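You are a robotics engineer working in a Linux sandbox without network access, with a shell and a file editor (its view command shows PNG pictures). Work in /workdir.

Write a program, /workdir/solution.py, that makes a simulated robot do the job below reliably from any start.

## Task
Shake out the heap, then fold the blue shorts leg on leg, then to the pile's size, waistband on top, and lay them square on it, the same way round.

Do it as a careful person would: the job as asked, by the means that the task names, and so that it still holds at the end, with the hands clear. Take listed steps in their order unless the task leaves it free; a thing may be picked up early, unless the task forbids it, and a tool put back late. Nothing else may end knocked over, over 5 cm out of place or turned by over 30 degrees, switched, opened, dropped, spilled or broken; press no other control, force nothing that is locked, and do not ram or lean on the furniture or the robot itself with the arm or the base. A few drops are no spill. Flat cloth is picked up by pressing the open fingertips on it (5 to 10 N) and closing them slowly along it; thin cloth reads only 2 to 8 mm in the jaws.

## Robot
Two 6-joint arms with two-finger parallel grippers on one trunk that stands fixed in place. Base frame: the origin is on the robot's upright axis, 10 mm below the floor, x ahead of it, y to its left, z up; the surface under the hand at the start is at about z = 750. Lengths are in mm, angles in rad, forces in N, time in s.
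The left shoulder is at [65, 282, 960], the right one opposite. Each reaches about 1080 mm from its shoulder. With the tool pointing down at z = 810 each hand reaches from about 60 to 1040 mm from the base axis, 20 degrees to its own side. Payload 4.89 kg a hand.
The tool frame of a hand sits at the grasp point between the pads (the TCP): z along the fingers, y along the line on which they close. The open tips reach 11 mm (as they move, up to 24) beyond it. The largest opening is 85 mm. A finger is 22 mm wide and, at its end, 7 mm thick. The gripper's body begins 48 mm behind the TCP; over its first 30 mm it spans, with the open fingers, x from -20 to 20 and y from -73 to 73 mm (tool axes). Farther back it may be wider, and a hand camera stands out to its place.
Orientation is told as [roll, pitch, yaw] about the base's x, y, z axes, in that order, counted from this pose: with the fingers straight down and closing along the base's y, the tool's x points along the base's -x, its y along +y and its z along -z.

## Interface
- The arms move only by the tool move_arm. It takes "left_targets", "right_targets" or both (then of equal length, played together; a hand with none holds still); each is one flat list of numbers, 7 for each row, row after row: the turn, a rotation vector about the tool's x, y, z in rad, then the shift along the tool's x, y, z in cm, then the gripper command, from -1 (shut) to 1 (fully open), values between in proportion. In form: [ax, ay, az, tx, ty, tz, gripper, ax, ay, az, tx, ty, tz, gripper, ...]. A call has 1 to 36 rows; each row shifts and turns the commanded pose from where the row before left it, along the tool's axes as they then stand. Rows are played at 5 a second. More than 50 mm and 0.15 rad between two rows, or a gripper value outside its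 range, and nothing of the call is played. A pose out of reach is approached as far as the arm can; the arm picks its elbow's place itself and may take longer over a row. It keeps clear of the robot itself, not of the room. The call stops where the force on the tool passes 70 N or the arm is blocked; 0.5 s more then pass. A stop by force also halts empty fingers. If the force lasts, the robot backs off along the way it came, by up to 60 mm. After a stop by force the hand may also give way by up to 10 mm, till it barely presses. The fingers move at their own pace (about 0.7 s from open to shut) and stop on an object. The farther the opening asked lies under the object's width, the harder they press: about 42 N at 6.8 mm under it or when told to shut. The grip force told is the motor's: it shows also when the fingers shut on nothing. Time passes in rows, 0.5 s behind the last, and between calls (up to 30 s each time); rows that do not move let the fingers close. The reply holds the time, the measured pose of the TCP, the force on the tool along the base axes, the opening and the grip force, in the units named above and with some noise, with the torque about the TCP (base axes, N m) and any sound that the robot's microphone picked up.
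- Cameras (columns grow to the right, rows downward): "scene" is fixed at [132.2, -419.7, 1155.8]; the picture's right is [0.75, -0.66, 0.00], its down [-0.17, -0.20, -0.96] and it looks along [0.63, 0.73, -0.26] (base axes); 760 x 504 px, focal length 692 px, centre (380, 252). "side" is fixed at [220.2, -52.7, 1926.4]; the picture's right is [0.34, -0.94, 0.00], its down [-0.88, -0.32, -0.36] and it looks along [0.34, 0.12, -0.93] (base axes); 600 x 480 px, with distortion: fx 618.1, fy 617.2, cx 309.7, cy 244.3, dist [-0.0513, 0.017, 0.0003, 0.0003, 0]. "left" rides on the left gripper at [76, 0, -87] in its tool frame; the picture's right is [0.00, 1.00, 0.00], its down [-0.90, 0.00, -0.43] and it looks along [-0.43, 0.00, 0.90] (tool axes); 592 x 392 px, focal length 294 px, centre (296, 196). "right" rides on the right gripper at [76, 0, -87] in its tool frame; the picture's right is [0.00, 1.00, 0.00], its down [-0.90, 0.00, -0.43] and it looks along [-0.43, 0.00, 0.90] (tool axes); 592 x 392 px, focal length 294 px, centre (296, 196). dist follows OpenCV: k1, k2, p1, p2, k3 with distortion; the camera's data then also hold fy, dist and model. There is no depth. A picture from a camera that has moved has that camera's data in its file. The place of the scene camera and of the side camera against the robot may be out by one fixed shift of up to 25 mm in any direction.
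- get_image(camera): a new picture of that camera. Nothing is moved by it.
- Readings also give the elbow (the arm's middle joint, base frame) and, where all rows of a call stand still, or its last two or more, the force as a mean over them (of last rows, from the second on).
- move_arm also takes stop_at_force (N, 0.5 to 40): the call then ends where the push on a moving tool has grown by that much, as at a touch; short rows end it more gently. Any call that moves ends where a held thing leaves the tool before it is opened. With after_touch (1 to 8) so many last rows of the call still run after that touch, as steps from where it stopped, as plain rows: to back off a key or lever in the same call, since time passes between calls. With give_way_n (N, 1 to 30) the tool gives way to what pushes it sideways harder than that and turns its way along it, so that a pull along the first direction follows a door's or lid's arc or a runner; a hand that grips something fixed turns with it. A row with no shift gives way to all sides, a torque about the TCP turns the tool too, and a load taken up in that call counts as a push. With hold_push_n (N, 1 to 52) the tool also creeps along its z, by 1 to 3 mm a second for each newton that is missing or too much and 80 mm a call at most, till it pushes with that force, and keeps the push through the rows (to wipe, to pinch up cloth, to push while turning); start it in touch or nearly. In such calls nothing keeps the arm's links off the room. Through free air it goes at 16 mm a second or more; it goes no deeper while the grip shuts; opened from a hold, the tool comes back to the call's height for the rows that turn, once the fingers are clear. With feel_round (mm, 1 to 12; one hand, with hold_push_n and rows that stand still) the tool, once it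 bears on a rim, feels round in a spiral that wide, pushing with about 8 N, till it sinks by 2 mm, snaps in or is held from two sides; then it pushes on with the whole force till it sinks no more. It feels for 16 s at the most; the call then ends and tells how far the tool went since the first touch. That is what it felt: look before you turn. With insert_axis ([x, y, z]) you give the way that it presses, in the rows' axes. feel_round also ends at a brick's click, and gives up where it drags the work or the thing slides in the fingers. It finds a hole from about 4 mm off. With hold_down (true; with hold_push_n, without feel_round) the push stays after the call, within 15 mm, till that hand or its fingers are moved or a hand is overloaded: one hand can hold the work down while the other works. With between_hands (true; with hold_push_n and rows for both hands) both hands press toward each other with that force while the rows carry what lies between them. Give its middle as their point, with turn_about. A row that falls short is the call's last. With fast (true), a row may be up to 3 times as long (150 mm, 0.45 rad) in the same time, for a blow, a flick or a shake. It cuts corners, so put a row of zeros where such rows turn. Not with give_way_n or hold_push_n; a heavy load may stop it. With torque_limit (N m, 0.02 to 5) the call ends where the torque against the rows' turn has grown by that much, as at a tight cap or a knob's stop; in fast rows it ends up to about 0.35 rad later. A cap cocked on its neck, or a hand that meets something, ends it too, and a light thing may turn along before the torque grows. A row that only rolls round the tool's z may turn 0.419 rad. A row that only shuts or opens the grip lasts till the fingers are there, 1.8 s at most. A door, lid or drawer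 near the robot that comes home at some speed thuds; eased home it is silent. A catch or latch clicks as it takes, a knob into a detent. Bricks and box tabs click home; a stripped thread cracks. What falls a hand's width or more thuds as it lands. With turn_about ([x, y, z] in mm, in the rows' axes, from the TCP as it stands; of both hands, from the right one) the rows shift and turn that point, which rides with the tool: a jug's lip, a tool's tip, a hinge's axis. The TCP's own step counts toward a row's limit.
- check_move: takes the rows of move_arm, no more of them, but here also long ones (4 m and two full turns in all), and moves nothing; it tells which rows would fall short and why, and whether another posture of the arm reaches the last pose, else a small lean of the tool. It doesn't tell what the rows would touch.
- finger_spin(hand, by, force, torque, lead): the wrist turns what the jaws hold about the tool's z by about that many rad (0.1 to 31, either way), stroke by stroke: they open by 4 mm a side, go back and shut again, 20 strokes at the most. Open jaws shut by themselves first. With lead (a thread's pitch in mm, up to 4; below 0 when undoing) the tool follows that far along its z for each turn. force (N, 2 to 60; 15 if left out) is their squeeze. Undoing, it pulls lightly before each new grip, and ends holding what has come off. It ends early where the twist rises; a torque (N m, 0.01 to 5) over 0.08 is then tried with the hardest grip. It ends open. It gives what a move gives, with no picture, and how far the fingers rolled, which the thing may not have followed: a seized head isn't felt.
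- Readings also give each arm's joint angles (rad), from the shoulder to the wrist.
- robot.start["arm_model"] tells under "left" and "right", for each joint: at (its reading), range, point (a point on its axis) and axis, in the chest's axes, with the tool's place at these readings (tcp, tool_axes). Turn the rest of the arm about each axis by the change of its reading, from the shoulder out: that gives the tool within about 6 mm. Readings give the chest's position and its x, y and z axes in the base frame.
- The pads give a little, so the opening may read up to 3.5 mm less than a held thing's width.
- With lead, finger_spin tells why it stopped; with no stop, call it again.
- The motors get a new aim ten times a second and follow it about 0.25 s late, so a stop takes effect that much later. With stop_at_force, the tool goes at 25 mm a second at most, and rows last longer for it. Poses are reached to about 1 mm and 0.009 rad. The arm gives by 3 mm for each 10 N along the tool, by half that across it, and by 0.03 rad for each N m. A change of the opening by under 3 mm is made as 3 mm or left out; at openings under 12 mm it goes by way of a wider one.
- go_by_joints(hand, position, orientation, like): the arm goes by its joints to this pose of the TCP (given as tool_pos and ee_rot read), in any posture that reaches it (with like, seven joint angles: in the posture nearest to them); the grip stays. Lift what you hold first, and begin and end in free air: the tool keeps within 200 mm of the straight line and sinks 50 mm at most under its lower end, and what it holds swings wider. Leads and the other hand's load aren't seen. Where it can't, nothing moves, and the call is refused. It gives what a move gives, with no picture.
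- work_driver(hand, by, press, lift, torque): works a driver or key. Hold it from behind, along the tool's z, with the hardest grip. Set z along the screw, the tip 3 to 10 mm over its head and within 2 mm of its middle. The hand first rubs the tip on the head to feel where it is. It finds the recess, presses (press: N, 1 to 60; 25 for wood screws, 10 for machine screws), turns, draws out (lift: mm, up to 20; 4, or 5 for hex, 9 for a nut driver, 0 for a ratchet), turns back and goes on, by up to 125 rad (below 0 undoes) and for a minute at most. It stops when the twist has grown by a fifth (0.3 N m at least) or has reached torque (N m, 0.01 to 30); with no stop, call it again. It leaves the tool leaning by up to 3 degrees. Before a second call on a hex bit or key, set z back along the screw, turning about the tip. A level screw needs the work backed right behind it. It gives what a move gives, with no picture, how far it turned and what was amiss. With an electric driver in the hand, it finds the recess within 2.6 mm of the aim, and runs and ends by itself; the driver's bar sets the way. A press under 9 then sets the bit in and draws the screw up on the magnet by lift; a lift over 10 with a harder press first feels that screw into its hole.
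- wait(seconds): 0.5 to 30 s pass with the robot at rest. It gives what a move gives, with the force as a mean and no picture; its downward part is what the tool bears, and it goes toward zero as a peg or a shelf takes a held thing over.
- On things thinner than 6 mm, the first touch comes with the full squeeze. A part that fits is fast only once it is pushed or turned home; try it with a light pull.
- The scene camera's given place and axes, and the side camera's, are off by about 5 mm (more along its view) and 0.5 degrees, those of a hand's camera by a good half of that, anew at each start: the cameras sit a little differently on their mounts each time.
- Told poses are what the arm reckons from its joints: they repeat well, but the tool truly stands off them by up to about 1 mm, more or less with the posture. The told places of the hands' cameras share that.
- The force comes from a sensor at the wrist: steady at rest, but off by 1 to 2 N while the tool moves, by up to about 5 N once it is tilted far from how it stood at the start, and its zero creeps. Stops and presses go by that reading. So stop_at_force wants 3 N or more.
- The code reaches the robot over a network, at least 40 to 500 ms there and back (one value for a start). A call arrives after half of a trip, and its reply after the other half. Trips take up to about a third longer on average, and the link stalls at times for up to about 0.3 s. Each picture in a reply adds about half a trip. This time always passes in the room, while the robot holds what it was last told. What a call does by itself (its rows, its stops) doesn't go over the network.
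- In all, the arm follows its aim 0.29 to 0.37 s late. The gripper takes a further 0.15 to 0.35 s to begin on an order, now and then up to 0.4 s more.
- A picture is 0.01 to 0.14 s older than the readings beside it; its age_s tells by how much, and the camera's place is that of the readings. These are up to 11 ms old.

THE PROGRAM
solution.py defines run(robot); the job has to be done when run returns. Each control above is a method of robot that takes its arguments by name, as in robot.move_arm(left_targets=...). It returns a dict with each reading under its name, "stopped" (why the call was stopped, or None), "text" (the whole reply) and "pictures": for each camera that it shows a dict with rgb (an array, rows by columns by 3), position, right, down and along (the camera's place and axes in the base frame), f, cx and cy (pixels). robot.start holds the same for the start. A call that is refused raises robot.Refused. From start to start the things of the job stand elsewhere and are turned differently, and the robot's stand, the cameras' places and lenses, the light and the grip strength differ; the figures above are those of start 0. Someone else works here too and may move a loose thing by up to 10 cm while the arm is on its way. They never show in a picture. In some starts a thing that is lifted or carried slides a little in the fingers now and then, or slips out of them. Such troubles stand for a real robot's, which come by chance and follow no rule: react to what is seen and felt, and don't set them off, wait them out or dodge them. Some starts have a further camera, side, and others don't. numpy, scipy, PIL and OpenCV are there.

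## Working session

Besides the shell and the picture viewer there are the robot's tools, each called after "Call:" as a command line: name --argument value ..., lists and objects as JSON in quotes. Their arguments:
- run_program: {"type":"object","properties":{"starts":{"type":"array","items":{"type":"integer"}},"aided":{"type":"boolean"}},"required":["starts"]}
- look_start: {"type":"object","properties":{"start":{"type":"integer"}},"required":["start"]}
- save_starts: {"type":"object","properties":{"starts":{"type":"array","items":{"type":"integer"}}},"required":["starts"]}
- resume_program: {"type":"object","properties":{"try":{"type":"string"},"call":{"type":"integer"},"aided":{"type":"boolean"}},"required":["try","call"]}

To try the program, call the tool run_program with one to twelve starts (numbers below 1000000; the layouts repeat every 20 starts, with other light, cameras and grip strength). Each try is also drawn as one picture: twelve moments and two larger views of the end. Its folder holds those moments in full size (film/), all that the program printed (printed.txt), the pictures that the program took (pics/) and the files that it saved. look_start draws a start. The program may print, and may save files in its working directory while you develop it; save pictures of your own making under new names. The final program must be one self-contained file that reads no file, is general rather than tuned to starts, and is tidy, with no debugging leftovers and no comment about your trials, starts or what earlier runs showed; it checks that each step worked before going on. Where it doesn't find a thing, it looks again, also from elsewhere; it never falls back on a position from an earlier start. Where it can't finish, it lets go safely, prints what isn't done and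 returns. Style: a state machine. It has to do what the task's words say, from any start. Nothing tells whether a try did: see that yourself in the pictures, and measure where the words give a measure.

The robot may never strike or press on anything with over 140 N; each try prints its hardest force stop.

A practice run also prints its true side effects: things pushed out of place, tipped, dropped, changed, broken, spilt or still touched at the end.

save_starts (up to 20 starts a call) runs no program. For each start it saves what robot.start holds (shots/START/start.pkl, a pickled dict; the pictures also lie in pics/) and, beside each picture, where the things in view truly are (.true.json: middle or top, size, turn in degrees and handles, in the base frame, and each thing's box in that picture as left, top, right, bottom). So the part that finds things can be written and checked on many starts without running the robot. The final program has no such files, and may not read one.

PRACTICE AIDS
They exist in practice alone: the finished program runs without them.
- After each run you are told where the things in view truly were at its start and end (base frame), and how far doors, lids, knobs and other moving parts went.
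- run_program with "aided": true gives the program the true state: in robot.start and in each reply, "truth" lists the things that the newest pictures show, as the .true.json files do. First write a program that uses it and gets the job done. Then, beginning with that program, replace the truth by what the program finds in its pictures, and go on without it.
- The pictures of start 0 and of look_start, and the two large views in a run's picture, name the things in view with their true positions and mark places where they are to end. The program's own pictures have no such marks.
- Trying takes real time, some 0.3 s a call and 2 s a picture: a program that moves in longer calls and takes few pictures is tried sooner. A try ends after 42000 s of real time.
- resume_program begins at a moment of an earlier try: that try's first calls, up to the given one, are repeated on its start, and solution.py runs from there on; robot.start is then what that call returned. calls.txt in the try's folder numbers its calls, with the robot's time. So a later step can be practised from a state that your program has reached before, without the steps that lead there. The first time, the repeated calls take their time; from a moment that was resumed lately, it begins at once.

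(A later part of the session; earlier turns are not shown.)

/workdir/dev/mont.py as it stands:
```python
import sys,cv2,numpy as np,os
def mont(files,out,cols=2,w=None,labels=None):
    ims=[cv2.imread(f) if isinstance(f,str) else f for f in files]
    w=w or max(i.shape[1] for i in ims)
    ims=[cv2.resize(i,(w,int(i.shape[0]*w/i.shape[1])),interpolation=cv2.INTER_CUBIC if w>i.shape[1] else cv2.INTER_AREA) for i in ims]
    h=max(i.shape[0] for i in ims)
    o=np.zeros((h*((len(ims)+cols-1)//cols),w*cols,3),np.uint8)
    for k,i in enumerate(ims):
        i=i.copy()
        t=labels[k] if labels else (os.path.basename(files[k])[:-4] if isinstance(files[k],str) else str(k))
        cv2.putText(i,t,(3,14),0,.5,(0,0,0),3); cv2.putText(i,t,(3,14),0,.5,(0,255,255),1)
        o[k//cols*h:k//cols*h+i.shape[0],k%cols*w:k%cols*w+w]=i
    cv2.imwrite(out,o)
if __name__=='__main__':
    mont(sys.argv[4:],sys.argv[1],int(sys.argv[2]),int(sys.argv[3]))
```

```bash
cd /workdir; cat dev/p/60_job.py dev/p/70_run.py
```

```text
# ------------------------------------------------------------------ the job

# Places as (u, v).  Cloth is shaken only where it would fall on the table.
SHAKING_PLACE = np.array([250.0, 730.0])
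# Where each hand alone shakes the shorts, and from where to where it trails them out.
TRAILS = (((260, 730), (150, 800), (620, 440)), ((260, 680), (150, 590), (600, 880)))
PAIR_HEIGHT, SINGLE_HEIGHT = 560, 730
# The outer edges that the folded shorts are to have, in the pile's frame.
PACKET_EDGES = np.array([PACKET.min(0) - (6, 3), PACKET.max(0) + (2, 3)])
# Strokes on one half of the shorts: where one hand holds, and from where to where the other goes.
STROKES = np.array([[(105, 45), (55, 140), (20, 215)], [(220, 50), (215, 165), (210, 290)],
                    [(370, 110), (410, 205), (440, 320)]])
# Pairs of places along the second fold at which it is pressed flat.
PATS = np.array([[(220, 55), (220, 225)], [(245, 95), (245, 245)]])
# The second fold runs askew by this angle, which keeps the drooping hems out to the pile's width.
SLANT = 0.06
MOST_STEPS, MOST_MISSES, MOST_LAYS, MOST_SECONDS = 300, 9, 4, 2200


class State(enum.Enum):
    """The steps of the job, each with what is not done while it lasts."""

    SURVEY = "the table and the pile are not found"
    INSPECT = "the shorts are not shaken out"
    TAKE_CORNER = "the shorts are not picked up"
    TRAIL_OUT = "the shorts are not drawn out"
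    TAKE_TAIL = "the shorts are not held by two corners"
    TAKE_HEMS = "the shorts are not held by their hems"
    SPREAD_BY_HEMS = "the shorts are not spread out"
    SPREAD_BY_WAIST = "the shorts do not lie flat"
    FOLD_LEGS = "the shorts are not folded leg on leg"
    SMOOTH = "the shorts are not smooth"
    FOLD_ONTO_PILE = "the shorts are not folded onto the pile"
    PAT_DOWN = "the folded shorts are not pressed flat"
    CHECK = "the folded shorts are not checked"
    RECOVER = "the shorts are not folded"
    GIVE_UP = "the shorts do not lie neatly on the pile"
    DONE = "nothing"


class Likeness(enum.Enum):
    NONE, ROUGH, CLOSE = range(3)


def drape(start, end, high, low, power=2.0):
    """Places and heights along which hanging cloth settles with its tail trailing behind."""
    shares = np.linspace(0, 1, 8)
    heights = high * (1 - shares * (1 - (low / high) ** power)) ** (1 / power)
    return list(zip(np.linspace(start, end, len(shares)), heights))


def corner_near(ring, place, out, reach=65):
    """The point of an outline near a place that stands out farthest in a direction."""
    gaps = distance(ring, place)
    near = ring[gaps < gaps.min() + reach]
    return near[np.argmax(near @ out)]


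def edges_at(own, s):
    """The left and right edge of an outline, in a pattern's frame, so far down from the waist."""
    gaps = np.abs(own[:, 0] - s)
    level = own[gaps < gaps.min() + 6, 1]
    return level.min(), level.max()


class Job:
    """The state machine: each state has a method of its name that returns the next state."""

    def __init__(self, robot):
        self.arms = Handler(robot)
        self.room = self.pile = self.pile_height = self.bare_pile = None
        self.views = self.region = self.ring = self.frame = self.ends = self.fault = None
        self.tail_side = None  # the direction in which the corner lies that last hung lowest
        self.by_corner = self.halved = self.on_pile = False
        self.misses = self.hem_lifts = self.spreads = self.strokes = self.lays = self.last_hand = 0

    def run(self):
        state = State.SURVEY
        for _ in range(MOST_STEPS):
            state = self.step(state)
            if state in (State.DONE, State.GIVE_UP) or self.misses > MOST_MISSES or self.time_left() < 0:
                break
        self.clear_away()
        if state is not State.DONE:
            print(f"Not done: {state.value}." + (f" The last trouble: {self.fault}." if self.fault else ""))

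    def time_left(self):
        return MOST_SECONDS - self.arms.reading["time"]

    def step(self, state):
        try:
            return getattr(self, state.name.lower())()
        except (Trouble, self.arms.robot.Refused) as trouble:
            self.fault = trouble
            self.misses += 1
            return State.RECOVER if self.pile_height else State.SURVEY

    def clear_away(self):
        with contextlib.suppress(Trouble, self.arms.robot.Refused):
            self.arms.put_down()
            self.arms.travel(LOOKOUT)

    def see_shorts(self, height=3):
        for shift in ((0, 0, 0), (-80, 0, 60), (60, 60, 0)):
            self.views = self.arms.look(LOOKOUT + np.r_[shift, 0, 0, 0])
            self.region = cloth_region(self.views, self.room.z + height)
            if self.region.sum() * CELL ** 2 > 5000:
                self.ring = outline(self.region)
                return
        raise Trouble("the shorts are not to be seen")

    def view_over_pile(self):
        u, v = self.room.uv(self.pile.at(PACKET_EDGES.mean(0)))
        poses = LOOKOUT.copy()
        poses[0] = [*self.room.xy(u + 15, max(v, 265)), self.room.z + 480, self.room.yaw, 0, 0.15]
        return self.arms.look(poses, HANDS[:1])[0]

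    def likeness(self, pattern):
        """Fit a pattern with its waist far from the robot, and grade how the shorts fill it."""
        self.frame, share = fit_pattern(pattern, self.region, [self.room.yaw])
        gaps = sample(signed_distance(self.region), self.frame.at(along_line(np.r_[pattern, pattern[:1]], 10)))
        cover = self.region.sum() / filled(self.frame.at(pattern)).sum()
        log('FIT %.2f a%.2f g%d,%d' % (share, cover, gaps.min(), gaps.max()), self.room.uv(self.frame.origin), wrap(self.frame.angle - self.room.yaw))
        if share < 0.45 or cover < 0.72 or abs(wrap(self.frame.angle - self.room.yaw)) > 0.3:
            return Likeness.NONE
        if share > 0.55 and 0.89 < cover < 1.17 and -45 < gaps.min() and gaps.max() < 58:
            return Likeness.CLOSE
        return Likeness.ROUGH

    def pinch(self, hands, *args, **options):
        self.arms.pinch(hands, *args, **options)
        self.misses, self.last_hand = 0, min(hands, key=self.arms.opening)

    def survey(self):
        """Find the table, its height, the pile and its height."""
        arms = self.arms
        poses = LOOKOUT + np.r_[((0, 0, 0), (-50, 40, 0), (30, -40, -50))[self.misses % 3], 0, 0, 0]
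        back = arms.pose.copy()
        back[:, :3] = np.c_[poses[:, :2] + (30, 0), np.maximum(back[:, 2] + 20, 950)]
        arms.play(glide([arms.pose, back, poses], 70), (OPEN, OPEN))
        views = arms.views()
        arms.room = find_room(views, 745)
        self.room = arms.room = find_room(views, arms.touch(1, arms.room.xy(130, 880), 22))
        self.pile = find_pile(views[0], self.room, self.room.z + 40)
        self.pile_height = arms.touch(0, self.pile.at((150, 215)), 75) - self.room.z
        log('PILE', self.pile_height)
        return State.INSPECT

    def recover(self):
        """Go on with the newest grip that still holds the shorts up; otherwise put them down."""
        arms = self.arms
        keep = [i for i in (self.last_hand, 1 - self.last_hand)
                if i in arms.holding() and arms.pose[i, 2] > self.room.z + 100][:1]
        if not keep or self.misses > 2:
            arms.put_down()
            return State.CHECK if self.on_pile else State.INSPECT
        if len(arms.holding()) == 2:
            arms.gather()
        for i in set(arms.shut) - set(keep):
            arms.let_go([i], 60, rise=60 * (arms.pose[i, 2] < self.room.z + 150))
        self.halved = False
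        return State.TRAIL_OUT

    def inspect(self):
        """See how the shorts lie, and choose the step that fits."""
        self.see_shorts()
        if self.halved and self.misses < 3:
            likeness = self.likeness(HALF)
            if likeness is Likeness.CLOSE and self.strokes and self.creases(HALF_CORE, 8) < 1.25:
                return State.FOLD_ONTO_PILE
            if likeness is not Likeness.NONE and self.strokes < 2:
                return State.SMOOTH
        self.halved = False
        likeness = self.likeness(WHOLE) if self.spreads and self.misses < 4 else Likeness.NONE
        if likeness is not Likeness.NONE:
            return self.step_when_flat(likeness)
        if self.tail_side is not None and self.spreads < 2 and self.misses < 3:
            self.ends = find_waistband(self.ring, self.region)
            if self.ends:
                return State.SPREAD_BY_WAIST
            self.ends = find_hems(self.ring, self.tail_side)
            if self.ends and self.by_corner and self.hem_lifts < 2:
                return State.TAKE_HEMS
        return State.TAKE_CORNER

    def step_when_flat(self, likeness):
        """Fold the flat shorts if they lie open and smooth; otherwise try ever stronger remedies."""
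        creases = max(self.creases(LEG_CORE * (1, side), 3) for side in (-1, 1))
        neat = likeness is Likeness.CLOSE and creases < 1.45
        if neat and self.misses < 2:
            return State.FOLD_LEGS
        if neat or self.spreads < 2:
            self.ends = self.corners(0, WAIST, 1)
            return State.SPREAD_BY_WAIST
        self.ends = self.corners(LENGTH, -HEM, -1)
        return State.TAKE_HEMS if self.hem_lifts < 2 else State.TAKE_CORNER

    def corners(self, s, w, way):
        """The two corners of the flat shorts near (s, -w) and (s, w), at the edge that faces up or down."""
        frame = self.frame
        return [corner_near(self.ring, frame.at((s, side * w)), way * (frame.up + 0.6 * side * frame.right))
                for side in (-1, 1)]

    def creases(self, core, height):
        found = creasing(self.views, self.room.z + height, self.region & filled(self.frame.at(core)))
        log('CREASE %.2f' % found)
        return found

    def bite(self):
        """How far in and how wide to pinch a tip: little, for one layer, and more after each miss."""
        return np.array([10, 38]) + 12 * (self.misses % 4)

    def grip(self, place, across):
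        """The waypoint of a pinch, on the table or on the pile."""
        on_pile = sample(signed_distance(filled(self.pile.at(PACKET))), place[None])[0] < 30
        return waypoint(place, 10 + on_pile * self.pile_height, across)

    def grips_at(self, k):
        """The two ways to pinch a point of the outline."""
        out = bends(self.ring)[1][k]
        place = self.ring[k] - self.bite()[0] * out
        place -= self.room.axes[0] * max(self.room.uv(place)[0] - 660, 0)
        return [self.grip(place, across) for across in (left_of(out), out)]

    def trail_ways(self, i, grip, low):
        """The ways of one hand from its grip up to where it shakes, and on along its trail."""
        shaking, start, end = (self.room.xy(*p) for p in TRAILS[i])
        u, v = self.room.uv(grip)
        clear = self.room.xy(u, min(v, 950))
        halfway = self.room.xy(np.clip(u, 220, 320), (min(v, 950) + TRAILS[i][0][1]) / 2)
        turn = (bearing(end - start) + np.pi / 2 - grip[3]) % np.pi
        return [{i: [grip, waypoint(clear, max(grip[2], 130), heading(grip[3])),
                     waypoint(halfway, max(grip[2], 330), heading(grip[3] + by / 2)),
                     *(waypoint(*step, heading(grip[3] + by)) for step in
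                       [(shaking, SINGLE_HEIGHT), *drape(start, end, SINGLE_HEIGHT - 20, low, 1.6)])]}
                for by in (turn, turn - np.pi)]

    def take_corner(self):
        """Pinch a tip of the shorts: the one that hung lowest, or else the one farthest out."""
        ring = self.ring
        reach = distance(ring, ring.mean(0)) if self.tail_side is None else ring @ self.tail_side
        place = self.room.uv(ring)
        awkward = distance(place, np.clip(place, (30, 150), (680, 990)))
        tips = [np.argmax(reach - 5 * awkward), np.argmin(distance(place, SHAKING_PLACE))]
        hands, keys = self.arms.plan(*[[way for i in (0, 1) for grip in self.grips_at(k)
                                        for way in self.trail_ways(i, grip, 230)]
                                       for k in tips[self.misses > 5:]])
        self.pinch(hands, keys[0], self.bite()[1], hover=140)
        self.by_corner = self.tail_side is not None
        self.tail_side, self.hem_lifts, self.spreads = None, 0, 0
        return State.TRAIL_OUT

    def trail_out(self):
        """Shake the shorts from one hand and trail them out, so that the lowest corner lies free."""
        arms = self.arms
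        i, = arms.shut
        _, keys = arms.plan(self.trail_ways(i, arms.where(i), 230 if self.by_corner else 50))
        arms.carry(keys[1:4], 65, 0.22)
        arms.shake()
        arms.carry(keys[4:5], 30)
        arms.carry(keys[5:], 48, 0.2, ramp=6)
        self.tail_side, self.spreads = unit(keys[4, i, :2] - keys[-1, i, :2]), 0
        if self.by_corner:
            return State.TAKE_TAIL
        arms.let_go([i], 60)
        return State.INSPECT

    def lift_way(self, left, right):
        """The way of both hands from their grips up to the shaking place, side by side."""
        turn = wrap(bearing(self.room.axes[1]) - bearing(right - left))
        middle, top = (left + right)[:2] / 2, self.room.xy(*SHAKING_PLACE)
        return {i: [waypoint(middle + (top - middle) * k + turned(grip[:2] - middle, turn * k),
                             max(grip[2], height), heading(grip[3] + turn * k))
                    for k, height in ((0, 0), (0, 110), (0.6, 280), (1, PAIR_HEIGHT))]
                for i, grip in enumerate((left, right))}

    def take_tail(self):
        """With the free hand take the corner that hung lowest, and lift the shorts by both."""
        arms = self.arms
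        i, = arms.shut
        self.by_corner = False
        self.see_shorts()
        away = self.ring - arms.pose[i, :2]
        reach = np.linalg.norm(away, axis=1) * (away @ self.tail_side > 0)
        log('TAIL', self.room.uv(self.ring[np.argmax(reach)]), reach.max())
        if reach.max() < 200:
            raise Trouble("the tail of the shorts is not to be seen")
        self.by_corner = True
        pairs = [(arms.where(i), grip)[::1 - 2 * i] for grip in self.grips_at(np.argmax(reach))]
        _, keys = arms.plan([self.lift_way(*pair) for pair in pairs])
        self.pinch([1 - i], keys[0], self.bite()[1])
        arms.carry(keys[1:], 60, 0.2)
        return State.SPREAD_BY_HEMS

    def lift_by_ends(self, depth):
        """Pinch both ends of an edge, so far in from it, and lift the shorts by them."""
        along = unit(self.ends[1] - self.ends[0])
        grips = [self.grip(end - depth * left_of(along) + inward * along, left_of(along))
                 for end, inward in zip(self.ends, (16, -16))]
        hands, keys = self.arms.plan([self.lift_way(*sorted(grips, key=lambda grip: self.room.uv(grip)[1]))])
        self.pinch(hands, keys[0], min(26 + 2 * depth + 15 * self.misses, OPEN))
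        self.by_corner = True
        self.arms.carry(keys[1:], 60, 0.2)

    def take_hems(self):
        """Lift the shorts by both legs, so that the waist can fall open."""
        self.lift_by_ends(10)
        self.hem_lifts += 1
        return State.SPREAD_BY_HEMS

    def side_by_side(self, xy, height, span, lean=0.0):
        """Both hands a span apart across the table, turned as they are."""
        ahead, right = self.room.axes
        return np.array([[*xy + side * span / 2 * right, self.room.z + height, yaw,
                          *left_of(turned(lean * ahead, -yaw))]
                         for side, yaw in zip((-1, 1), self.arms.pose[:, 3])])

    def spread_by_hems(self):
        """Shake the shorts between two corners and lay them down with the waist toward the robot."""
        arms, room = self.arms, self.room
        span = arms.stretch(580) - 20
        log('SPAN', span + 20)
        if span < 430:
            raise Trouble("the hands do not hold far corners")
        arms.carry([self.side_by_side(room.xy(*SHAKING_PLACE), PAIR_HEIGHT, span)])
        arms.shake()
        keys = [self.side_by_side(*step, min(span, 520))
                for step in drape(room.xy(60, 750), room.xy(600, 670), 470, 20)]
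        arms.carry(keys[:1])
        arms.carry(keys[1:], ramp=6)
        arms.let_go([0, 1])
        self.tail_side, self.spreads = -room.axes[0], 0
        return State.INSPECT

    def spread_by_waist(self):
        """Lift the shorts by both ends of the waistband, shake them and lay them flat."""
        arms, room = self.arms, self.room
        self.lift_by_ends(DEPTH[0])
        span = arms.stretch(2 * WAIST) - 8
        log('SPAN', span)
        if span > 2 * WAIST - 21:
            raise Trouble("the corners were not those of the waistband")
        arms.carry([self.side_by_side(room.xy(*SHAKING_PLACE), PAIR_HEIGHT, span)])
        arms.shake()
        lane = np.clip(room.uv(self.pile.at([(0, HEM), (280, HEM)]))[:, 1].max() + HEM + 40, 720, 745)
        keys = [self.side_by_side(xy, height, span, 0.5 * max(1 - height / 200, 0))
                for xy, height in drape(room.xy(-20, lane), room.xy(530, lane), LENGTH, 30)]
        keys.append(self.side_by_side(room.xy(550, lane), 12, span, 0.6))
        arms.carry(keys[:1])
        arms.carry(keys[1:], ramp=6)
        arms.let_go([0, 1], 35, 35 * room.axes[0])
        self.tail_side = -room.axes.sum(0)
        self.spreads += 1
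        return State.INSPECT

    def fold_legs(self):
        """Carry the left edge, by waist and hem, over onto the right one."""
        arms, frame = self.arms, self.frame
        own, tracks = frame.own(self.ring), []
        inseams = own[np.abs(own[:, 1]) < 140]
        for s, edges, short in ((LENGTH - 45, edges_at(inseams, LENGTH - 70), 17), (40, edges_at(own, 40), 28)):
            left = edges_at(own, s)[0]
            radius = np.clip(np.mean(edges), -20, 20) - left - short
            tracks.append([waypoint(frame.at((s, left + 10 + radius * (1 - np.cos(k)))),
                                    10 + 4 * k + 0.62 * radius * np.sin(k), frame.right,
                                    frame.right * 0.5 * (k / np.pi) ** 2) for k in np.linspace(0, np.pi, 9)])
        hands, keys = arms.plan(by_any_hands(*tracks))
        self.pinch(hands, keys[0], 50)
        arms.carry(keys[1:], 40)
        self.halved, self.tail_side, self.spreads, self.strokes = True, None, 0, 0
        arms.let_go(hands, 30, 35 * frame.right)
        return State.INSPECT

    def smooth(self):
        """Draw the halved shorts to the pile's side, and stroke them from the fold outward."""
        arms, frame = self.arms, self.frame
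        way = self.room.axes[1] * (560 - self.room.uv(frame.at((270, 0)))[1])
        if np.linalg.norm(way) > 50:
            arms.slide([(place, place + way) for place in frame.at([(70, 35), (380, 95)])], 0, 2, press=5)
            return State.INSPECT
        self.strokes += 1
        for held, start, end in frame.at(STROKES):
            arms.slide([(held, held), (start, end)], 0, GAP[0], stop_at_force=10)
        return State.INSPECT

    def way_onto_pile(self, lean):
        """Lift the shorts by their middle, and settle them on the pile with the legs below."""
        fold, own = PACKET[:, 0].max(), self.frame.own(self.ring)
        waist, left = (edges_at(own, s)[0] for s in (30, fold - 25))
        width, skew = edges_at(own, fold)[1] - left, np.clip((waist - left) / (fold - 55), 0, 0.07) - 0.015
        lying = Frame(*self.frame.at((fold - 6, left + HEM / 2)), self.frame.angle - SLANT - 0.6 * skew)
        laid = Frame(*self.pile.at((fold - 4, HEM / 2)), self.pile.angle - SLANT + 0.3 * skew)
        descent = [(-297, 300), *drape(-315, -100, 255, 20), (-78, 17)]
        profile = [(lying, 0, 14), (lying, -17, 150), (lying, -67, 350),
                   *((laid, s, self.pile_height + height) for s, height in descent)]
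        return {i: [waypoint(on.at((s, w - HEM / 2)), height, on.up, max(lean - 0.2 * i, 0) * on.right)
                    for on, s, height in profile] for i, w in enumerate((48, width - 24))}

    def fold_onto_pile(self):
        """Double the halved shorts to the pile's size and lay them on it, waistband on top."""
        arms = self.arms
        self.bare_pile = self.view_over_pile()
        self.pile = find_pile(self.bare_pile, self.room, self.room.z + self.pile_height)
        self.see_shorts(6)
        if self.likeness(HALF) is not Likeness.CLOSE:
            raise Trouble("the shorts do not lie leg on leg")
        _, keys = arms.plan([self.way_onto_pile(0.2)], [self.way_onto_pile(0.45)])
        lean = np.abs(keys[3:, 0, 5]).max()
        log('LEAN', lean)
        hands, keys = arms.plan([self.way_onto_pile(lean)])
        self.pinch(hands, keys[0], OPEN, press=10)
        arms.carry(keys[1:5], 40)
        arms.carry(keys[5:], 25)
        self.halved, self.on_pile = False, True
        self.lays += 1
        arms.let_go(hands, 30, -60 * self.pile.up)
        return State.PAT_DOWN

    def pat_down(self):
        """Press the bulging fold flat, with one hand at a time where two have no room."""
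        for places in self.pile.at(PATS):
            lines = [(place, place) for place in places]
            try:
                self.arms.slide(lines, self.pile_height + 8, 45)
            except Trouble:
                for line in lines:
                    self.arms.slide([line], self.pile_height + 8, 45)
        return State.CHECK

    def flaw(self):
        """What is wrong with the shorts on the pile, or None."""
        top = self.room.z + self.pile_height
        self.views = [self.view_over_pile()]
        self.region = cloth_region(self.views, top + 10)
        log(self.arms.robot.get_image(camera="scene") and '')
        if self.region.sum() * CELL ** 2 < 5000:
            return "they are not on the pile"
        self.frame, share = fit_pattern(PACKET, self.region, [self.pile.angle])
        own = self.pile.own(outline(self.region))
        beyond = np.array([PACKET_EDGES[0] - own.min(0), own.max(0) - PACKET_EDGES[1]])
        around = morph(filled(self.pile.at(PACKET)), cv2.MORPH_DILATE, 60) & ~morph(self.region, cv2.MORPH_DILATE, 14)
        log('PACKET', beyond.ravel().round(), 'turn %.2f share %.2f moved %.2f' % (wrap(self.frame.angle - self.pile.angle), share, changed(self.bare_pile, self.views[0], top, around)))
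        flaws = {"the pile has moved": changed(self.bare_pile, self.views[0], top, around) > 0.08,
                 "they are not of its size": np.abs(beyond.sum(0)).max() > 19,
                 "they are off its edges": beyond.max() > 13 or beyond.min() < -21,
                 "they are not square": abs(wrap(self.frame.angle - self.pile.angle)) > 0.1 or share < 0.72,
                 "they are creased": self.creases(PACKET_CORE, self.pile_height + 20) > 1.2}
        return next((flaw for flaw, found in flaws.items() if found), None)

    def check(self):
        """Measure the folded shorts against the pile, and begin anew if they are not neat."""
        self.fault = self.flaw()
        if self.fault is None:
            return State.DONE
        if self.lays >= MOST_LAYS or self.time_left() < MOST_SECONDS / 3:
            return State.GIVE_UP
        self.on_pile, self.tail_side = False, self.pile.up + self.pile.right / 3
        return State.INSPECT


def run(robot):
    Job(robot).run()
```

```bash
cd /workdir; cat dev/hook.py dev/lib.py dev/fake.py dev/packs.py dev/vis.py; ls runs | tail -30; ls runs/016_start132 | head -80
```

```text
# ---- development hooks
import time, pickle, os, traceback
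_LOG=open('log.txt','a'); _T0=time.time(); _S={'truth':None,'n':0,'calls':0,'all':{}}
def log(*a):
    print(*a,file=_LOG); _LOG.flush()
np.set_printoptions(precision=2,suppress=True,linewidth=200)
class Spy:
    def __init__(s,robot): s._r=robot; s.start=robot.start; s.Refused=robot.Refused; s._t(robot.start)
    def _t(s,rep):
        for t in rep.get('truth') or []:
            if t['name']=='blue shorts': _S['truth']=t
    def move_arm(s,**k):
        rep=s._r.move_arm(**k); s._t(rep); _S['calls']+=1
        n=max(len(v) for a,v in k.items() if 'targets' in a)//7
        t=_S['truth']
        log('#%d t%.1f w%d n%d %s %s'%(_S['calls'],rep['time'],time.time()-_T0,n,{a:v for a,v in k.items() if 'targets' not in a} or '',('STOP '+rep['stopped'][:70]) if rep['stopped'] else ''),
            *['| %s %s F%s o%.1f'%(h[0],np.round(rep[h+'_tool_pos']).astype(int).tolist(),rep[h+'_contact_force'],rep[h+'_opening']) for h in HANDS if h+'_targets' in k],
            *[l[:120] for l in rep['text'].split('\n') if not l.startswith(('time','left_','right_','chest','left joints','right joints','stopped'))])
        if t and t!=_S.get('was'): _S['was']=t; log('      T',np.array(t['own_corners']+[t['neck']]).astype(int).tolist(),t['lies_open'],t['top_z'])
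        return rep
    def get_image(s,**k):
        rep=s._r.get_image(**k); s._t(rep); _S['calls']+=1; return rep
    def __getattr__(s,n):
        _S['calls']+=1
        return getattr(s._r,n)
_views=Handler.views
def _spy_views(self,hands=HANDS):
    V=_views(self,hands); _S['n']+=1
    pickle.dump(dict(views=[dict(position=v.origin,right=v.axes[0],down=v.axes[1],along=v.axes[2],f=v.f,cx=v.centre[0]+.5,cy=v.centre[1]+.5,png=cv2.imencode('.png',v.rgb.astype(np.uint8))[1]) for v in V],hands=hands,
        poses=np.array([self.measured(h) for h in HANDS]),room=self.room and (self.room.corner,self.room.yaw,self.room.z),truth=_S['truth'],call=_S['calls']),open('look%02d.pkl'%_S['n'],'wb'))
    log('LOOK',_S['n'],'call',_S['calls'])
    return V
Handler.views=_spy_views
def guarded(fn):
    def run(robot):
        try: fn(Spy(robot))
        except Exception:
            log(traceback.format_exc()); print(traceback.format_exc()[-250:])
    return run
LIMIT=115*60; DEPTH=[0]; GAP=[0]
_step=Job.step
def _spy_step(self,state):
    if time.time()-_T0>LIMIT and not self.arms.shut and (state.name in('TAKE_CORNER','TAKE_HEMS','SURVEY') or self.lays and state.name=='SPREAD_BY_WAIST') or time.time()-_T0>LIMIT+1500 and state.name=='TRAIL_OUT': log('TIMEUP'); print('dev time up'); return State.DONE
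    p=self.arms.robot.start['left_tool_pos']; DEPTH[0]=(12,19)[int(p[0]*10+.5)%2]; GAP[0]=(2,12)[int(p[1]*10+.5)%2]; log('STATE',state.name,DEPTH[0],GAP[0]); self.fault=None
    nxt=_step(self,state)
    if self.fault is not None:
        log('TROUBLE',self.fault,'@',[f.name for f in traceback.extract_tb(getattr(self.fault,'__traceback__',None))][1:])
        _S['bad']=_S.get('bad',0)+1
        if _S['bad']>12: print('dev: too many troubles'); return State.DONE
    if nxt is State.DONE and time.time()-_T0<LIMIT-900: log('FORCED'); self.on_pile=False; self.tail_side=self.pile.up+self.pile.right/3; return State.INSPECT
    return nxt
Job.step=_spy_step
run=guarded(run)
import glob,json,sys,pickle,time
sys.path.insert(0,'/workdir/dev')
from vis import load
from mont import mont
for f in sorted(glob.glob('/workdir/dev/p/*.py')): exec(compile(open(f).read(),f,'exec'))
np.set_printoptions(precision=2,suppress=True,linewidth=170)
def pose_from_cam(c):
    A=np.array([[0,1,0],[-.9028,0,-.43],[-.43,0,.9028]])
    R=np.array([c['right'],c['down'],c['along']]).T@A
    p=c['position']-R@np.array([76.4,0,-86.6]); T=Rotation.from_matrix(R@TOOL_DOWN); yaw=wrap(2*np.arctan2(*T.as_quat()[2:]))
    return np.r_[p,yaw,(Rotation.from_rotvec(-yaw*UP)*T).as_rotvec()[:2]]
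def up(im): return np.ascontiguousarray(np.clip(im,0,255).astype(np.uint8)[::-1,::-1,::-1])
def px(xy): c=cell_of(xy); return (int(round(GRID.shape[1]-1-c[1])),int(round(GRID.shape[0]-1-c[0])))
def read_look(f):
    d=pickle.load(open(f,'rb'))
    for v in d['views']: v['rgb']=cv2.imdecode(v['png'],1)
    d['V']=[View(v,h,d['poses']) for v,h in zip(d['views'],d['hands'])]
    d['R']=Room(*d['room']) if d['room'] else None
    return d
def uvmap(view,R,h,u0,u1,v0,v1,s=1.0,grid=0,gain=1.0):
    """picture in room axes: far up, left left"""
    U,V=np.meshgrid(np.arange(u1,u0,-s),np.arange(v0,v1,s),indexing='ij')
    P=np.dstack([R.xy(U,V),np.full(U.shape,R.z+h)])
    im=cv2.remap(view.rgb,view.project(P).astype(np.float32),None,cv2.INTER_CUBIC)
    im=np.ascontiguousarray(np.clip(im*gain,0,255).astype(np.uint8)[...,::-1])
    if grid:
        for u in range(int(np.ceil(u0/grid))*grid,int(u1),grid):
            for v in range(int(np.ceil(v0/grid))*grid,int(v1),grid):
                cv2.drawMarker(im,(int((v-v0)/s),int((u1-u)/s)),(0,255,255),0,5)
            cv2.putText(im,str(u),(0,int((u1-u)/s)),0,.35,(0,0,0))
        for v in range(int(np.ceil(v0/grid))*grid,int(v1),grid): cv2.putText(im,str(v),(int((v-v0)/s),10),0,.35,(0,0,0))
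    return im
def why(R,pose):
    n=len(RADII); names=[]
    for h in 'LR': names+=[h+' strain '+s for s in('far','near','radius','sing','yaw')]+[f'{h} room {i}' for i in range(n)]+[f'{h} table {i}' for i in range(n-4)]+[f'{h} self {i}' for i in range(7)]
    names+=[f'mutual {i}' for i in range(n)]
    c=crowding(R,pose); return [(names[i],int(c[i])) for i in np.argsort(-c)[:3] if c[i]>1]
def log(*a): pass
VARIANT=[1]
DEPTH=[12]; GAP=[2]
"""kinematic stand-in for the robot: replays stored survey pictures, to catch code errors"""
import sys,glob,pickle,os,json,numpy as np
sys.path.insert(0,'/workdir/dev')
from vis import load
from scipy.spatial.transform import Rotation as Rt
R0=np.diag([-1.,1,-1])
class Fake:
    class Refused(Exception): pass
    def __init__(s,st,pics=None):
        s.start=pickle.load(open(f'/workdir/shots/{st%20}/start.pkl','rb')); s.st=st; s.t=0; s.pics=pics
        s.start['truth']=json.load(open(f'/workdir/shots/{st%20}/pics/000_side.true.json'))['things']
        s.p={h:np.array(s.start[h+'_tool_pos']) for h in('left','right')}; s.R={h:R0.copy() for h in s.p}; s.o={h:85 for h in s.p}
    def move_arm(s,**k):
        r=dict(stopped=None,text=''); n=0
        for h in s.p:
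            rows=np.array(k.get(h+'_targets',[])).reshape(-1,7); n=max(n,len(rows)); assert len(rows)<=36
            m=3 if k.get('fast') else 1
            assert not(k.get('fast') and 'hold_push_n' in k)
            for w in rows:
                assert np.linalg.norm(w[:3])<=.15*m and np.linalg.norm(w[3:6])<=5*m and abs(w[6])<=1,w
                s.p[h]=s.p[h]+s.R[h]@w[3:6]*10; s.R[h]=s.R[h]@Rt.from_rotvec(w[:3]).as_matrix(); s.o[h]=max(4,(w[6]+1)*42.5)
                if 'stop_at_force' in k and (s.p[h][2]<756 or len(rows)<9): r['stopped']='the force on the tool changed'; break
            b=np.array([60,420 if h=='left' else -420]); a=np.arctan2(*(s.p[h][:2]-b)[::-1])
            r.update({h+'_tool_pos':s.p[h].tolist(),h+'_ee_rot':Rt.from_matrix(s.R[h]@R0).as_euler('xyz').tolist(),h+'_contact_force':[0,0,0],h+'_mean force':[0,0,0],h+'_opening':s.o[h],h+'_finger_force':0,h+'_joint angles':[-a if h=='left' else a]})
        s.t+=n*.2+.8; r['time']=s.t
        return r
    def get_image(s,camera):
        if s.pics: return dict(pictures={camera:s.pics(s,camera)})
        f=sorted(glob.glob(f'/workdir/runs/003_start{s.st}/pics/*{camera}.png')); return dict(pictures={camera:load(f[min(1,len(f)-1)])})
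if __name__=='__main__':
    os.makedirs('/tmp/fk',exist_ok=True); os.chdir('/tmp/fk'); os.system('rm -f /tmp/fk/*')
    looks=[a for a in sys.argv[1:] if a.endswith('pkl')]
    def pics(s,camera):
        import cv2
        if camera=='scene': return None
        if s.t!=getattr(s,'seen',None): s.k=getattr(s,'k',-1)+1; s.seen=s.t
        d=pickle.load(open('/workdir/'+looks[min(max(getattr(s,'k',0),0),len(looks)-1)],'rb')); v=d['views'][camera=='right']; v['rgb']=cv2.imdecode(v['png'],1); return v
    for st in [a for a in sys.argv[1:] if a.isdigit()]:
        G={}; exec(compile(open('/workdir/solution.py').read(),'/workdir/solution.py','exec'),G); f=Fake(int(st),pics if looks else None); G['run'](f); print(st,'t',round(f.t))
"""packs.py OUT COLS W dirs/pkls: last look at the pile, with the pile's outline, plus the scene crop"""
from lib import *
def pile_of(d):
    l=read_look(d+'/look02.pkl'); return find_pile(l['V'][0],l['R'],l['R'].z+42)[0]
def true_pile(st):
    T=[t for f in glob.glob(f'/workdir/shots/{st%20}/pics/*.true.json') for t in json.load(open(f))['things'] if t['name']=='folded shorts']
    t=max(T,key=lambda t:t['centre'][2]); a=np.radians(t['yaw']+90); return Frame(*np.array(t['centre'][:2])-Frame(0,0,a).at((133.5,154)),a)
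def pack(f,scene=None):
    st=int(f.split('start')[1].split('/')[0].split('_')[0]); G=true_pile(st); d=read_look(f); R=d['R']; v=d['V'][0]
    S,W=np.mgrid[-70:350:1.1,-70:400:1.1]; P=np.dstack([G.at(np.dstack([S,W])),np.full(S.shape,R.z+52)])
    g=np.median(v.rgb[v.blue()][:,2])
    im=np.ascontiguousarray(np.clip(cv2.remap(v.rgb,v.project(P).astype(np.float32),None,cv2.INTER_CUBIC)*165/g,0,255).astype(np.uint8)[...,::-1])
    cv2.polylines(im,[((PACKET[:,::-1]+70)/1.1).astype(np.int32)],True,(0,255,255))
    t=d['truth']
    if t:
        for p,c in zip(t['own_corners']+[t['neck']],[(0,255,0)]*2+[(0,0,255)]*2+[(255,0,255)]): cv2.circle(im,((G.own(np.array(p[:2]))[::-1]+70)/1.1).astype(int).tolist(),4,c,1)
        cv2.putText(im,'h %d'%(t['top_z']-R.z-42),(340,15),0,.55,(0,0,255),2)
    return im
def side(f,h=60):
    st=int(f.split('start')[1].split('/')[0].split('_')[0]); G=true_pile(st); c=load(f)
    p=np.array([c['right'],c['down'],c['along']])@(np.r_[G.at((133,154)),742+h]-c['position']); x,y=c['cx']+c['f']*p[0]/p[2],c['cy']+c['f']*p[1]/p[2]; r=240*c['f']/p[2]
    return cv2.resize(cv2.getRectSubPix(np.ascontiguousarray(c['rgb'][...,::-1]).astype(np.uint8),(int(2*r),int(r)),(x,y)),(428,214),interpolation=cv2.INTER_CUBIC)
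if __name__=='__main__':
    ims=[]
    for a in sys.argv[4:]:
        if a.endswith('pkl'): ims.append(pack(a))
        elif a.endswith('png'): ims.append(side(a))
        else:
            im=pack(sorted(glob.glob(a+'/look*.pkl'))[-1]); sc=sorted(glob.glob(a+'/pics/*scene.png'))
            ims.append(np.vstack([im,side(sc[-1])]) if sc else im)
    mont(ims,sys.argv[1],int(sys.argv[2]),int(sys.argv[3]),[a.split('runs/')[1].replace('_start','_').replace('look','').replace('.pkl','') for a in sys.argv[4:]])
import json,cv2,numpy as np
def load(f):
    f=f[:-4] if f.endswith('.png') else f
    c=json.load(open(f+'.json'))
    for k in('position','right','down','along'): c[k]=np.array(c[k],float)
    c['rgb']=cv2.imread(f+'.png')[:,:,::-1].copy()
    return c
def proj(c,P):
    d=np.asarray(P,float)-c['position']
    z=d@c['along']; z=np.where(z>1,z,np.nan); x=d@c['right']/z; y=d@c['down']/z
    if 'dist' in c:
        k1,k2,p1,p2,k3=c['dist']; r=x*x+y*y; s=1+k1*r+k2*r*r+k3*r**3
        x,y=x*s+2*p1*x*y+p2*(r+2*x*x),y*s+p1*(r+2*y*y)+2*p2*x*y
    return np.stack([c['cx']+c['f']*x,c['cy']+c.get('fy',c['f'])*y],-1)-0.5
def ray(c,uv):
    uv=np.asarray(uv,float)+0.5
    x=(uv[...,0]-c['cx'])/c['f']; y=(uv[...,1]-c['cy'])/c.get('fy',c['f'])
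    if 'dist' in c:
        x0,y0=x,y
        for _ in range(5):
            k1,k2,p1,p2,k3=c['dist']; r=x*x+y*y; s=1+k1*r+k2*r*r+k3*r**3
            x,y=x0/s,y0/s
    return c['along']+x[...,None]*c['right']+y[...,None]*c['down']
def onz(c,uv,z):
    d=ray(c,uv); return c['position']+d*((z-c['position'][2])/d[...,2])[...,None]
def ortho(c,z,x=(200,1050),y=(-700,700),s=1.0,grid=True):
    X,Y=np.meshgrid(np.arange(x[1],x[0],-s),np.arange(y[1],y[0],-s),indexing='ij')
    uv=np.nan_to_num(proj(c,np.stack([X,Y,X*0+z],-1)),nan=-9).astype(np.float32)
    o=cv2.remap(c['rgb'][:,:,::-1].copy(),uv[...,0],uv[...,1],cv2.INTER_CUBIC)
    if grid:
        for gx in range(int(np.ceil(x[0]/100))*100,int(x[1]),100):
            cv2.putText(o,str(gx),(0,int((x[1]-gx)/s)+4),0,.4,(0,255,255),1)
            for gy in range(int(np.ceil(y[0]/100))*100,int(y[1]),100):
                cv2.drawMarker(o,(int((y[1]-gy)/s),int((x[1]-gx)/s)),(0,255,255),0,5)
                cv2.putText(o,str(gy),(int((y[1]-gy)/s)-12,o.shape[0]-3),0,.4,(0,255,255),1)
    return o
013_start89
013_start90
013_start92
013_start93
013_start99
014_start120
014_start121
014_start122
014_start123
014_start124
014_start125
014_start126
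014_start127
014_start128
014_start129
014_start130
014_start131
015_start3
016_start132
016_start133
016_start134
016_start135
016_start136
016_start137
016_start138
016_start139
016_start140
016_start141
016_start146
016_start149
calls.txt
film
film.png
log.txt
look01.pkl
look02.pkl
look03.pkl
look04.pkl
look05.pkl
look06.pkl
look07.pkl
look08.pkl
look09.pkl
look10.pkl
look11.pkl
look12.pkl
look13.pkl
look14.pkl
look15.pkl
look16.pkl
look17.pkl
look18.pkl
look19.pkl
look20.pkl
look21.pkl
look22.pkl
look23.pkl
look24.pkl
look25.pkl
look26.pkl
look27.pkl
look28.pkl
look29.pkl
look30.pkl
look31.pkl
look32.pkl
look33.pkl
look34.pkl
look35.pkl
look36.pkl
look37.pkl
look38.pkl
look39.pkl
look40.pkl
look41.pkl
look42.pkl
look43.pkl
pics
printed.txt
solution.py
```

```bash
cd /workdir/dev; head -c 1500 ../runs/016_start132/calls.txt; echo; ls ../runs/016_start132/pics | head; ls ../runs/016_start132/film; cat t13.py; cat mont.py
```

```text
1 2.9 s move_arm
2 3.0 s get_image
3 3.2 s get_image
4 6.0 s move_arm
5 8.8 s move_arm
6 9.9 s move_arm
7 11.1 s move_arm
8 15.1 s move_arm
9 18.7 s move_arm
10 19.8 s move_arm
11 21.1 s move_arm
12 23.6 s move_arm
13 23.7 s get_image
14 23.9 s get_image
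15 27.9 s move_arm
16 30.0 s move_arm
17 34.6 s move_arm
18 38.3 s move_arm
19 40.6 s move_arm
20 42.5 s move_arm
21 47.5 s move_arm
22 49.2 s move_arm
23 51.0 s move_arm
24 53.8 s move_arm
25 54.0 s get_image
26 54.2 s get_image
27 57.8 s move_arm
28 60.0 s move_arm
29 68.7 s move_arm
30 72.2 s move_arm
31 74.5 s move_arm
32 76.4 s move_arm
33 81.0 s move_arm
34 82.5 s move_arm
35 82.7 s get_image
36 85.2 s move_arm
37 87.1 s move_arm
38 91.2 s move_arm
39 94.8 s move_arm
40 95.9 s move_arm
41 97.6 s move_arm
42 99.9 s move_arm
43 101.9 s move_arm
44 106.7 s move_arm
45 108.2 s move_arm
46 109.9 s move_arm
47 113.0 s move_arm
48 113.1 s get_image
49 113.3 s get_image
50 115.9 s move_arm
51 117.9 s move_arm
52 126.8 s move_arm
53 129.7 s move_arm
54 131.2 s move_arm
55 132.3 s move_arm
56 134.6 s move_arm
57 136.9 s move_arm
58 142.7 s move_arm
59 144.7 s move_arm
60 146.6 s move_arm
61 150.1 s move_arm
62 150.2 s get_image
63 150.4 s get_image
64 154.6 s move_arm
65 157.3 s move_arm
66 166.0 s move_arm
67 170.6 s move_arm
68 172.1 s move_arm
69 174.0 s move_arm
70 177.1 s move_arm
71 177.2 s get_image
72 177.4 s get_image
73 180.9 s move_arm
74 182.8 s move_arm
75 184.3 s move_arm
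76 187.6 s move_arm
77 188.9 s move_arm
78 1
000_left.json
000_left.png
000_right.json
000_right.png
000_scene.json
000_scene.png
000_side.json
000_side.png
002_left.json
002_left.png
00_0s.png
01_38s.png
02_81s.png
03_127s.png
04_188s.png
05_268s.png
06_405s.png
07_557s.png
08_701s.png
09_824s.png
10_967s.png
11_1053s.png
"""kinematic feasibility of every state in all layouts, with made-up outlines"""
from lib import *
import fake,traceback
L=pickle.load(open('/workdir/dev/layouts.pkl','rb'))
which=sys.argv[1].split(','); ks=[int(a) for a in sys.argv[2:]] or range(20)
import lib
def job(k):
    r,p=L[k]; f=fake.Fake(0); f.pics=lambda s,c:None; J=Job(f); R=J.room=J.arms.room=Room(*r); J.pile=Frame(*p); J.pile_height=42; A=J.arms
    A.play(glide([A.pose,LOOKOUT],40),(85,85)); A.views=lambda h:[None]
    lib.cloth_region=lambda v,z:J.mock; lib.find_pile=lambda *a:J.pile; lib.creasing=lambda *a:.5
    return J,A,R
def show(J,poly): J.mock=J.region=filled(poly); J.ring=outline(J.region)
def tr(fn):
    try: fn(); return 'ok'
    except Trouble as e: return '/'.join(f.name for f in traceback.extract_tb(e.__traceback__)[-3:])
for k in ks:
    out=[]
    if 'touch' in which:
        J,A,R=job(k); out.append(tr(lambda:(A.touch(1,R.xy(130,880),22),A.touch(0,J.pile.at((150,215)),75),A.look(LOOKOUT))))
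    if 'trail' in which:
      for i in (0,1):
        for tail in (0,60,300):
            J,A,R=job(k)
            def go():
                hands,keys=A.plan([w for c in R.axes for w in J.trail_ways(i,waypoint(R.xy(400,650),10,c),230)]); A.pinch(hands,keys[0],60); J.by_corner=tail>0
                J.trail_out()
                if not tail: return A.look(LOOKOUT)
                a,b=(R.xy(*p) for p in TRAILS[i][1:]); d=unit(b-a); show(J,np.array([a+tail*d,b+80*left_of(d),b-80*left_of(d)]))
                try: J.take_tail()
                except Trouble as e:
                    if 'far corners' not in str(e): raise
                if tail==60: J.spread_by_hems(); A.look(LOOKOUT)
                else: A.gather(); A.let_go([i],60,rise=0); J.trail_out(); A.put_down()
            out.append(tr(go))
    if 'waist' in which:
        for u,a in ((150,np.pi),(560,0)):
            J,A,R=job(k); F=Frame(*R.xy(u,720),R.yaw+a); J.ends=[F.at((0,s*181)) for s in(-1,1)]; A.stretch=lambda m:335
            out.append(tr(J.spread_by_waist)); lane=R.uv(A.pose).mean(0)[1]
        for u,dv in ((510,15),(540,-15),(570,15)):
            J,A,R=job(k); J.frame=Frame(*R.xy(u,lane+dv),R.yaw); show(J,J.frame.at(WHOLE)); out.append(tr(lambda:(J.fold_legs(),A.look(LOOKOUT))))
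        out.append(int(lane))
    if 'hems' in which:
        J,A,R=job(k); J.frame=Frame(*R.xy(550,740),R.yaw); show(J,J.frame.at(WHOLE*(1,.9))); J.ends=J.corners(LENGTH,-HEM,-1); A.stretch=lambda m:580; out.append(tr(lambda:(J.take_hems(),J.spread_by_hems())))
    if 'smooth' in which:
        for v in (765,560):
            J,A,R=job(k); J.frame=Frame(*R.xy(545,v),R.yaw); show(J,J.frame.at(HALF)); out.append(tr(J.smooth))
    if 'pile' in which:
        J,A,R=job(k); show(J,Frame(*R.xy(545,560),R.yaw).at(HALF)); pass
        out.append(tr(lambda:(J.fold_onto_pile(),J.pat_down(),J.view_over_pile())))
    if 'flaps' in which:
        for side in (-1,1):
            J,A,R=job(k); J.frame=Frame(*R.xy(550,740),R.yaw); J.flaps=lambda:[side]; out.append(tr(J.turn_back_flaps))
    print(k,*out,flush=True)
import sys,cv2,numpy as np,os
def mont(files,out,cols=2,w=None,labels=None):
    ims=[cv2.imread(f) if isinstance(f,str) else f for f in files]
    w=w or max(i.shape[1] for i in ims)
    ims=[cv2.resize(i,(w,int(i.shape[0]*w/i.shape[1])),interpolation=cv2.INTER_CUBIC if w>i.shape[1] else cv2.INTER_AREA) for i in ims]
    h=max(i.shape[0] for i in ims)
    o=np.zeros((h*((len(ims)+cols-1)//cols),w*cols,3),np.uint8)
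    for k,i in enumerate(ims):
        i=i.copy()
        t=labels[k] if labels else (os.path.basename(files[k])[:-4] if isinstance(files[k],str) else str(k))
        cv2.putText(i,t,(3,14),0,.5,(0,0,0),3); cv2.putText(i,t,(3,14),0,.5,(0,255,255),1)
        o[k//cols*h:k//cols*h+i.shape[0],k%cols*w:k%cols*w+w]=i
    cv2.imwrite(out,o)
if __name__=='__main__':
    mont(sys.argv[4:],sys.argv[1],int(sys.argv[2]),int(sys.argv[3]))
```

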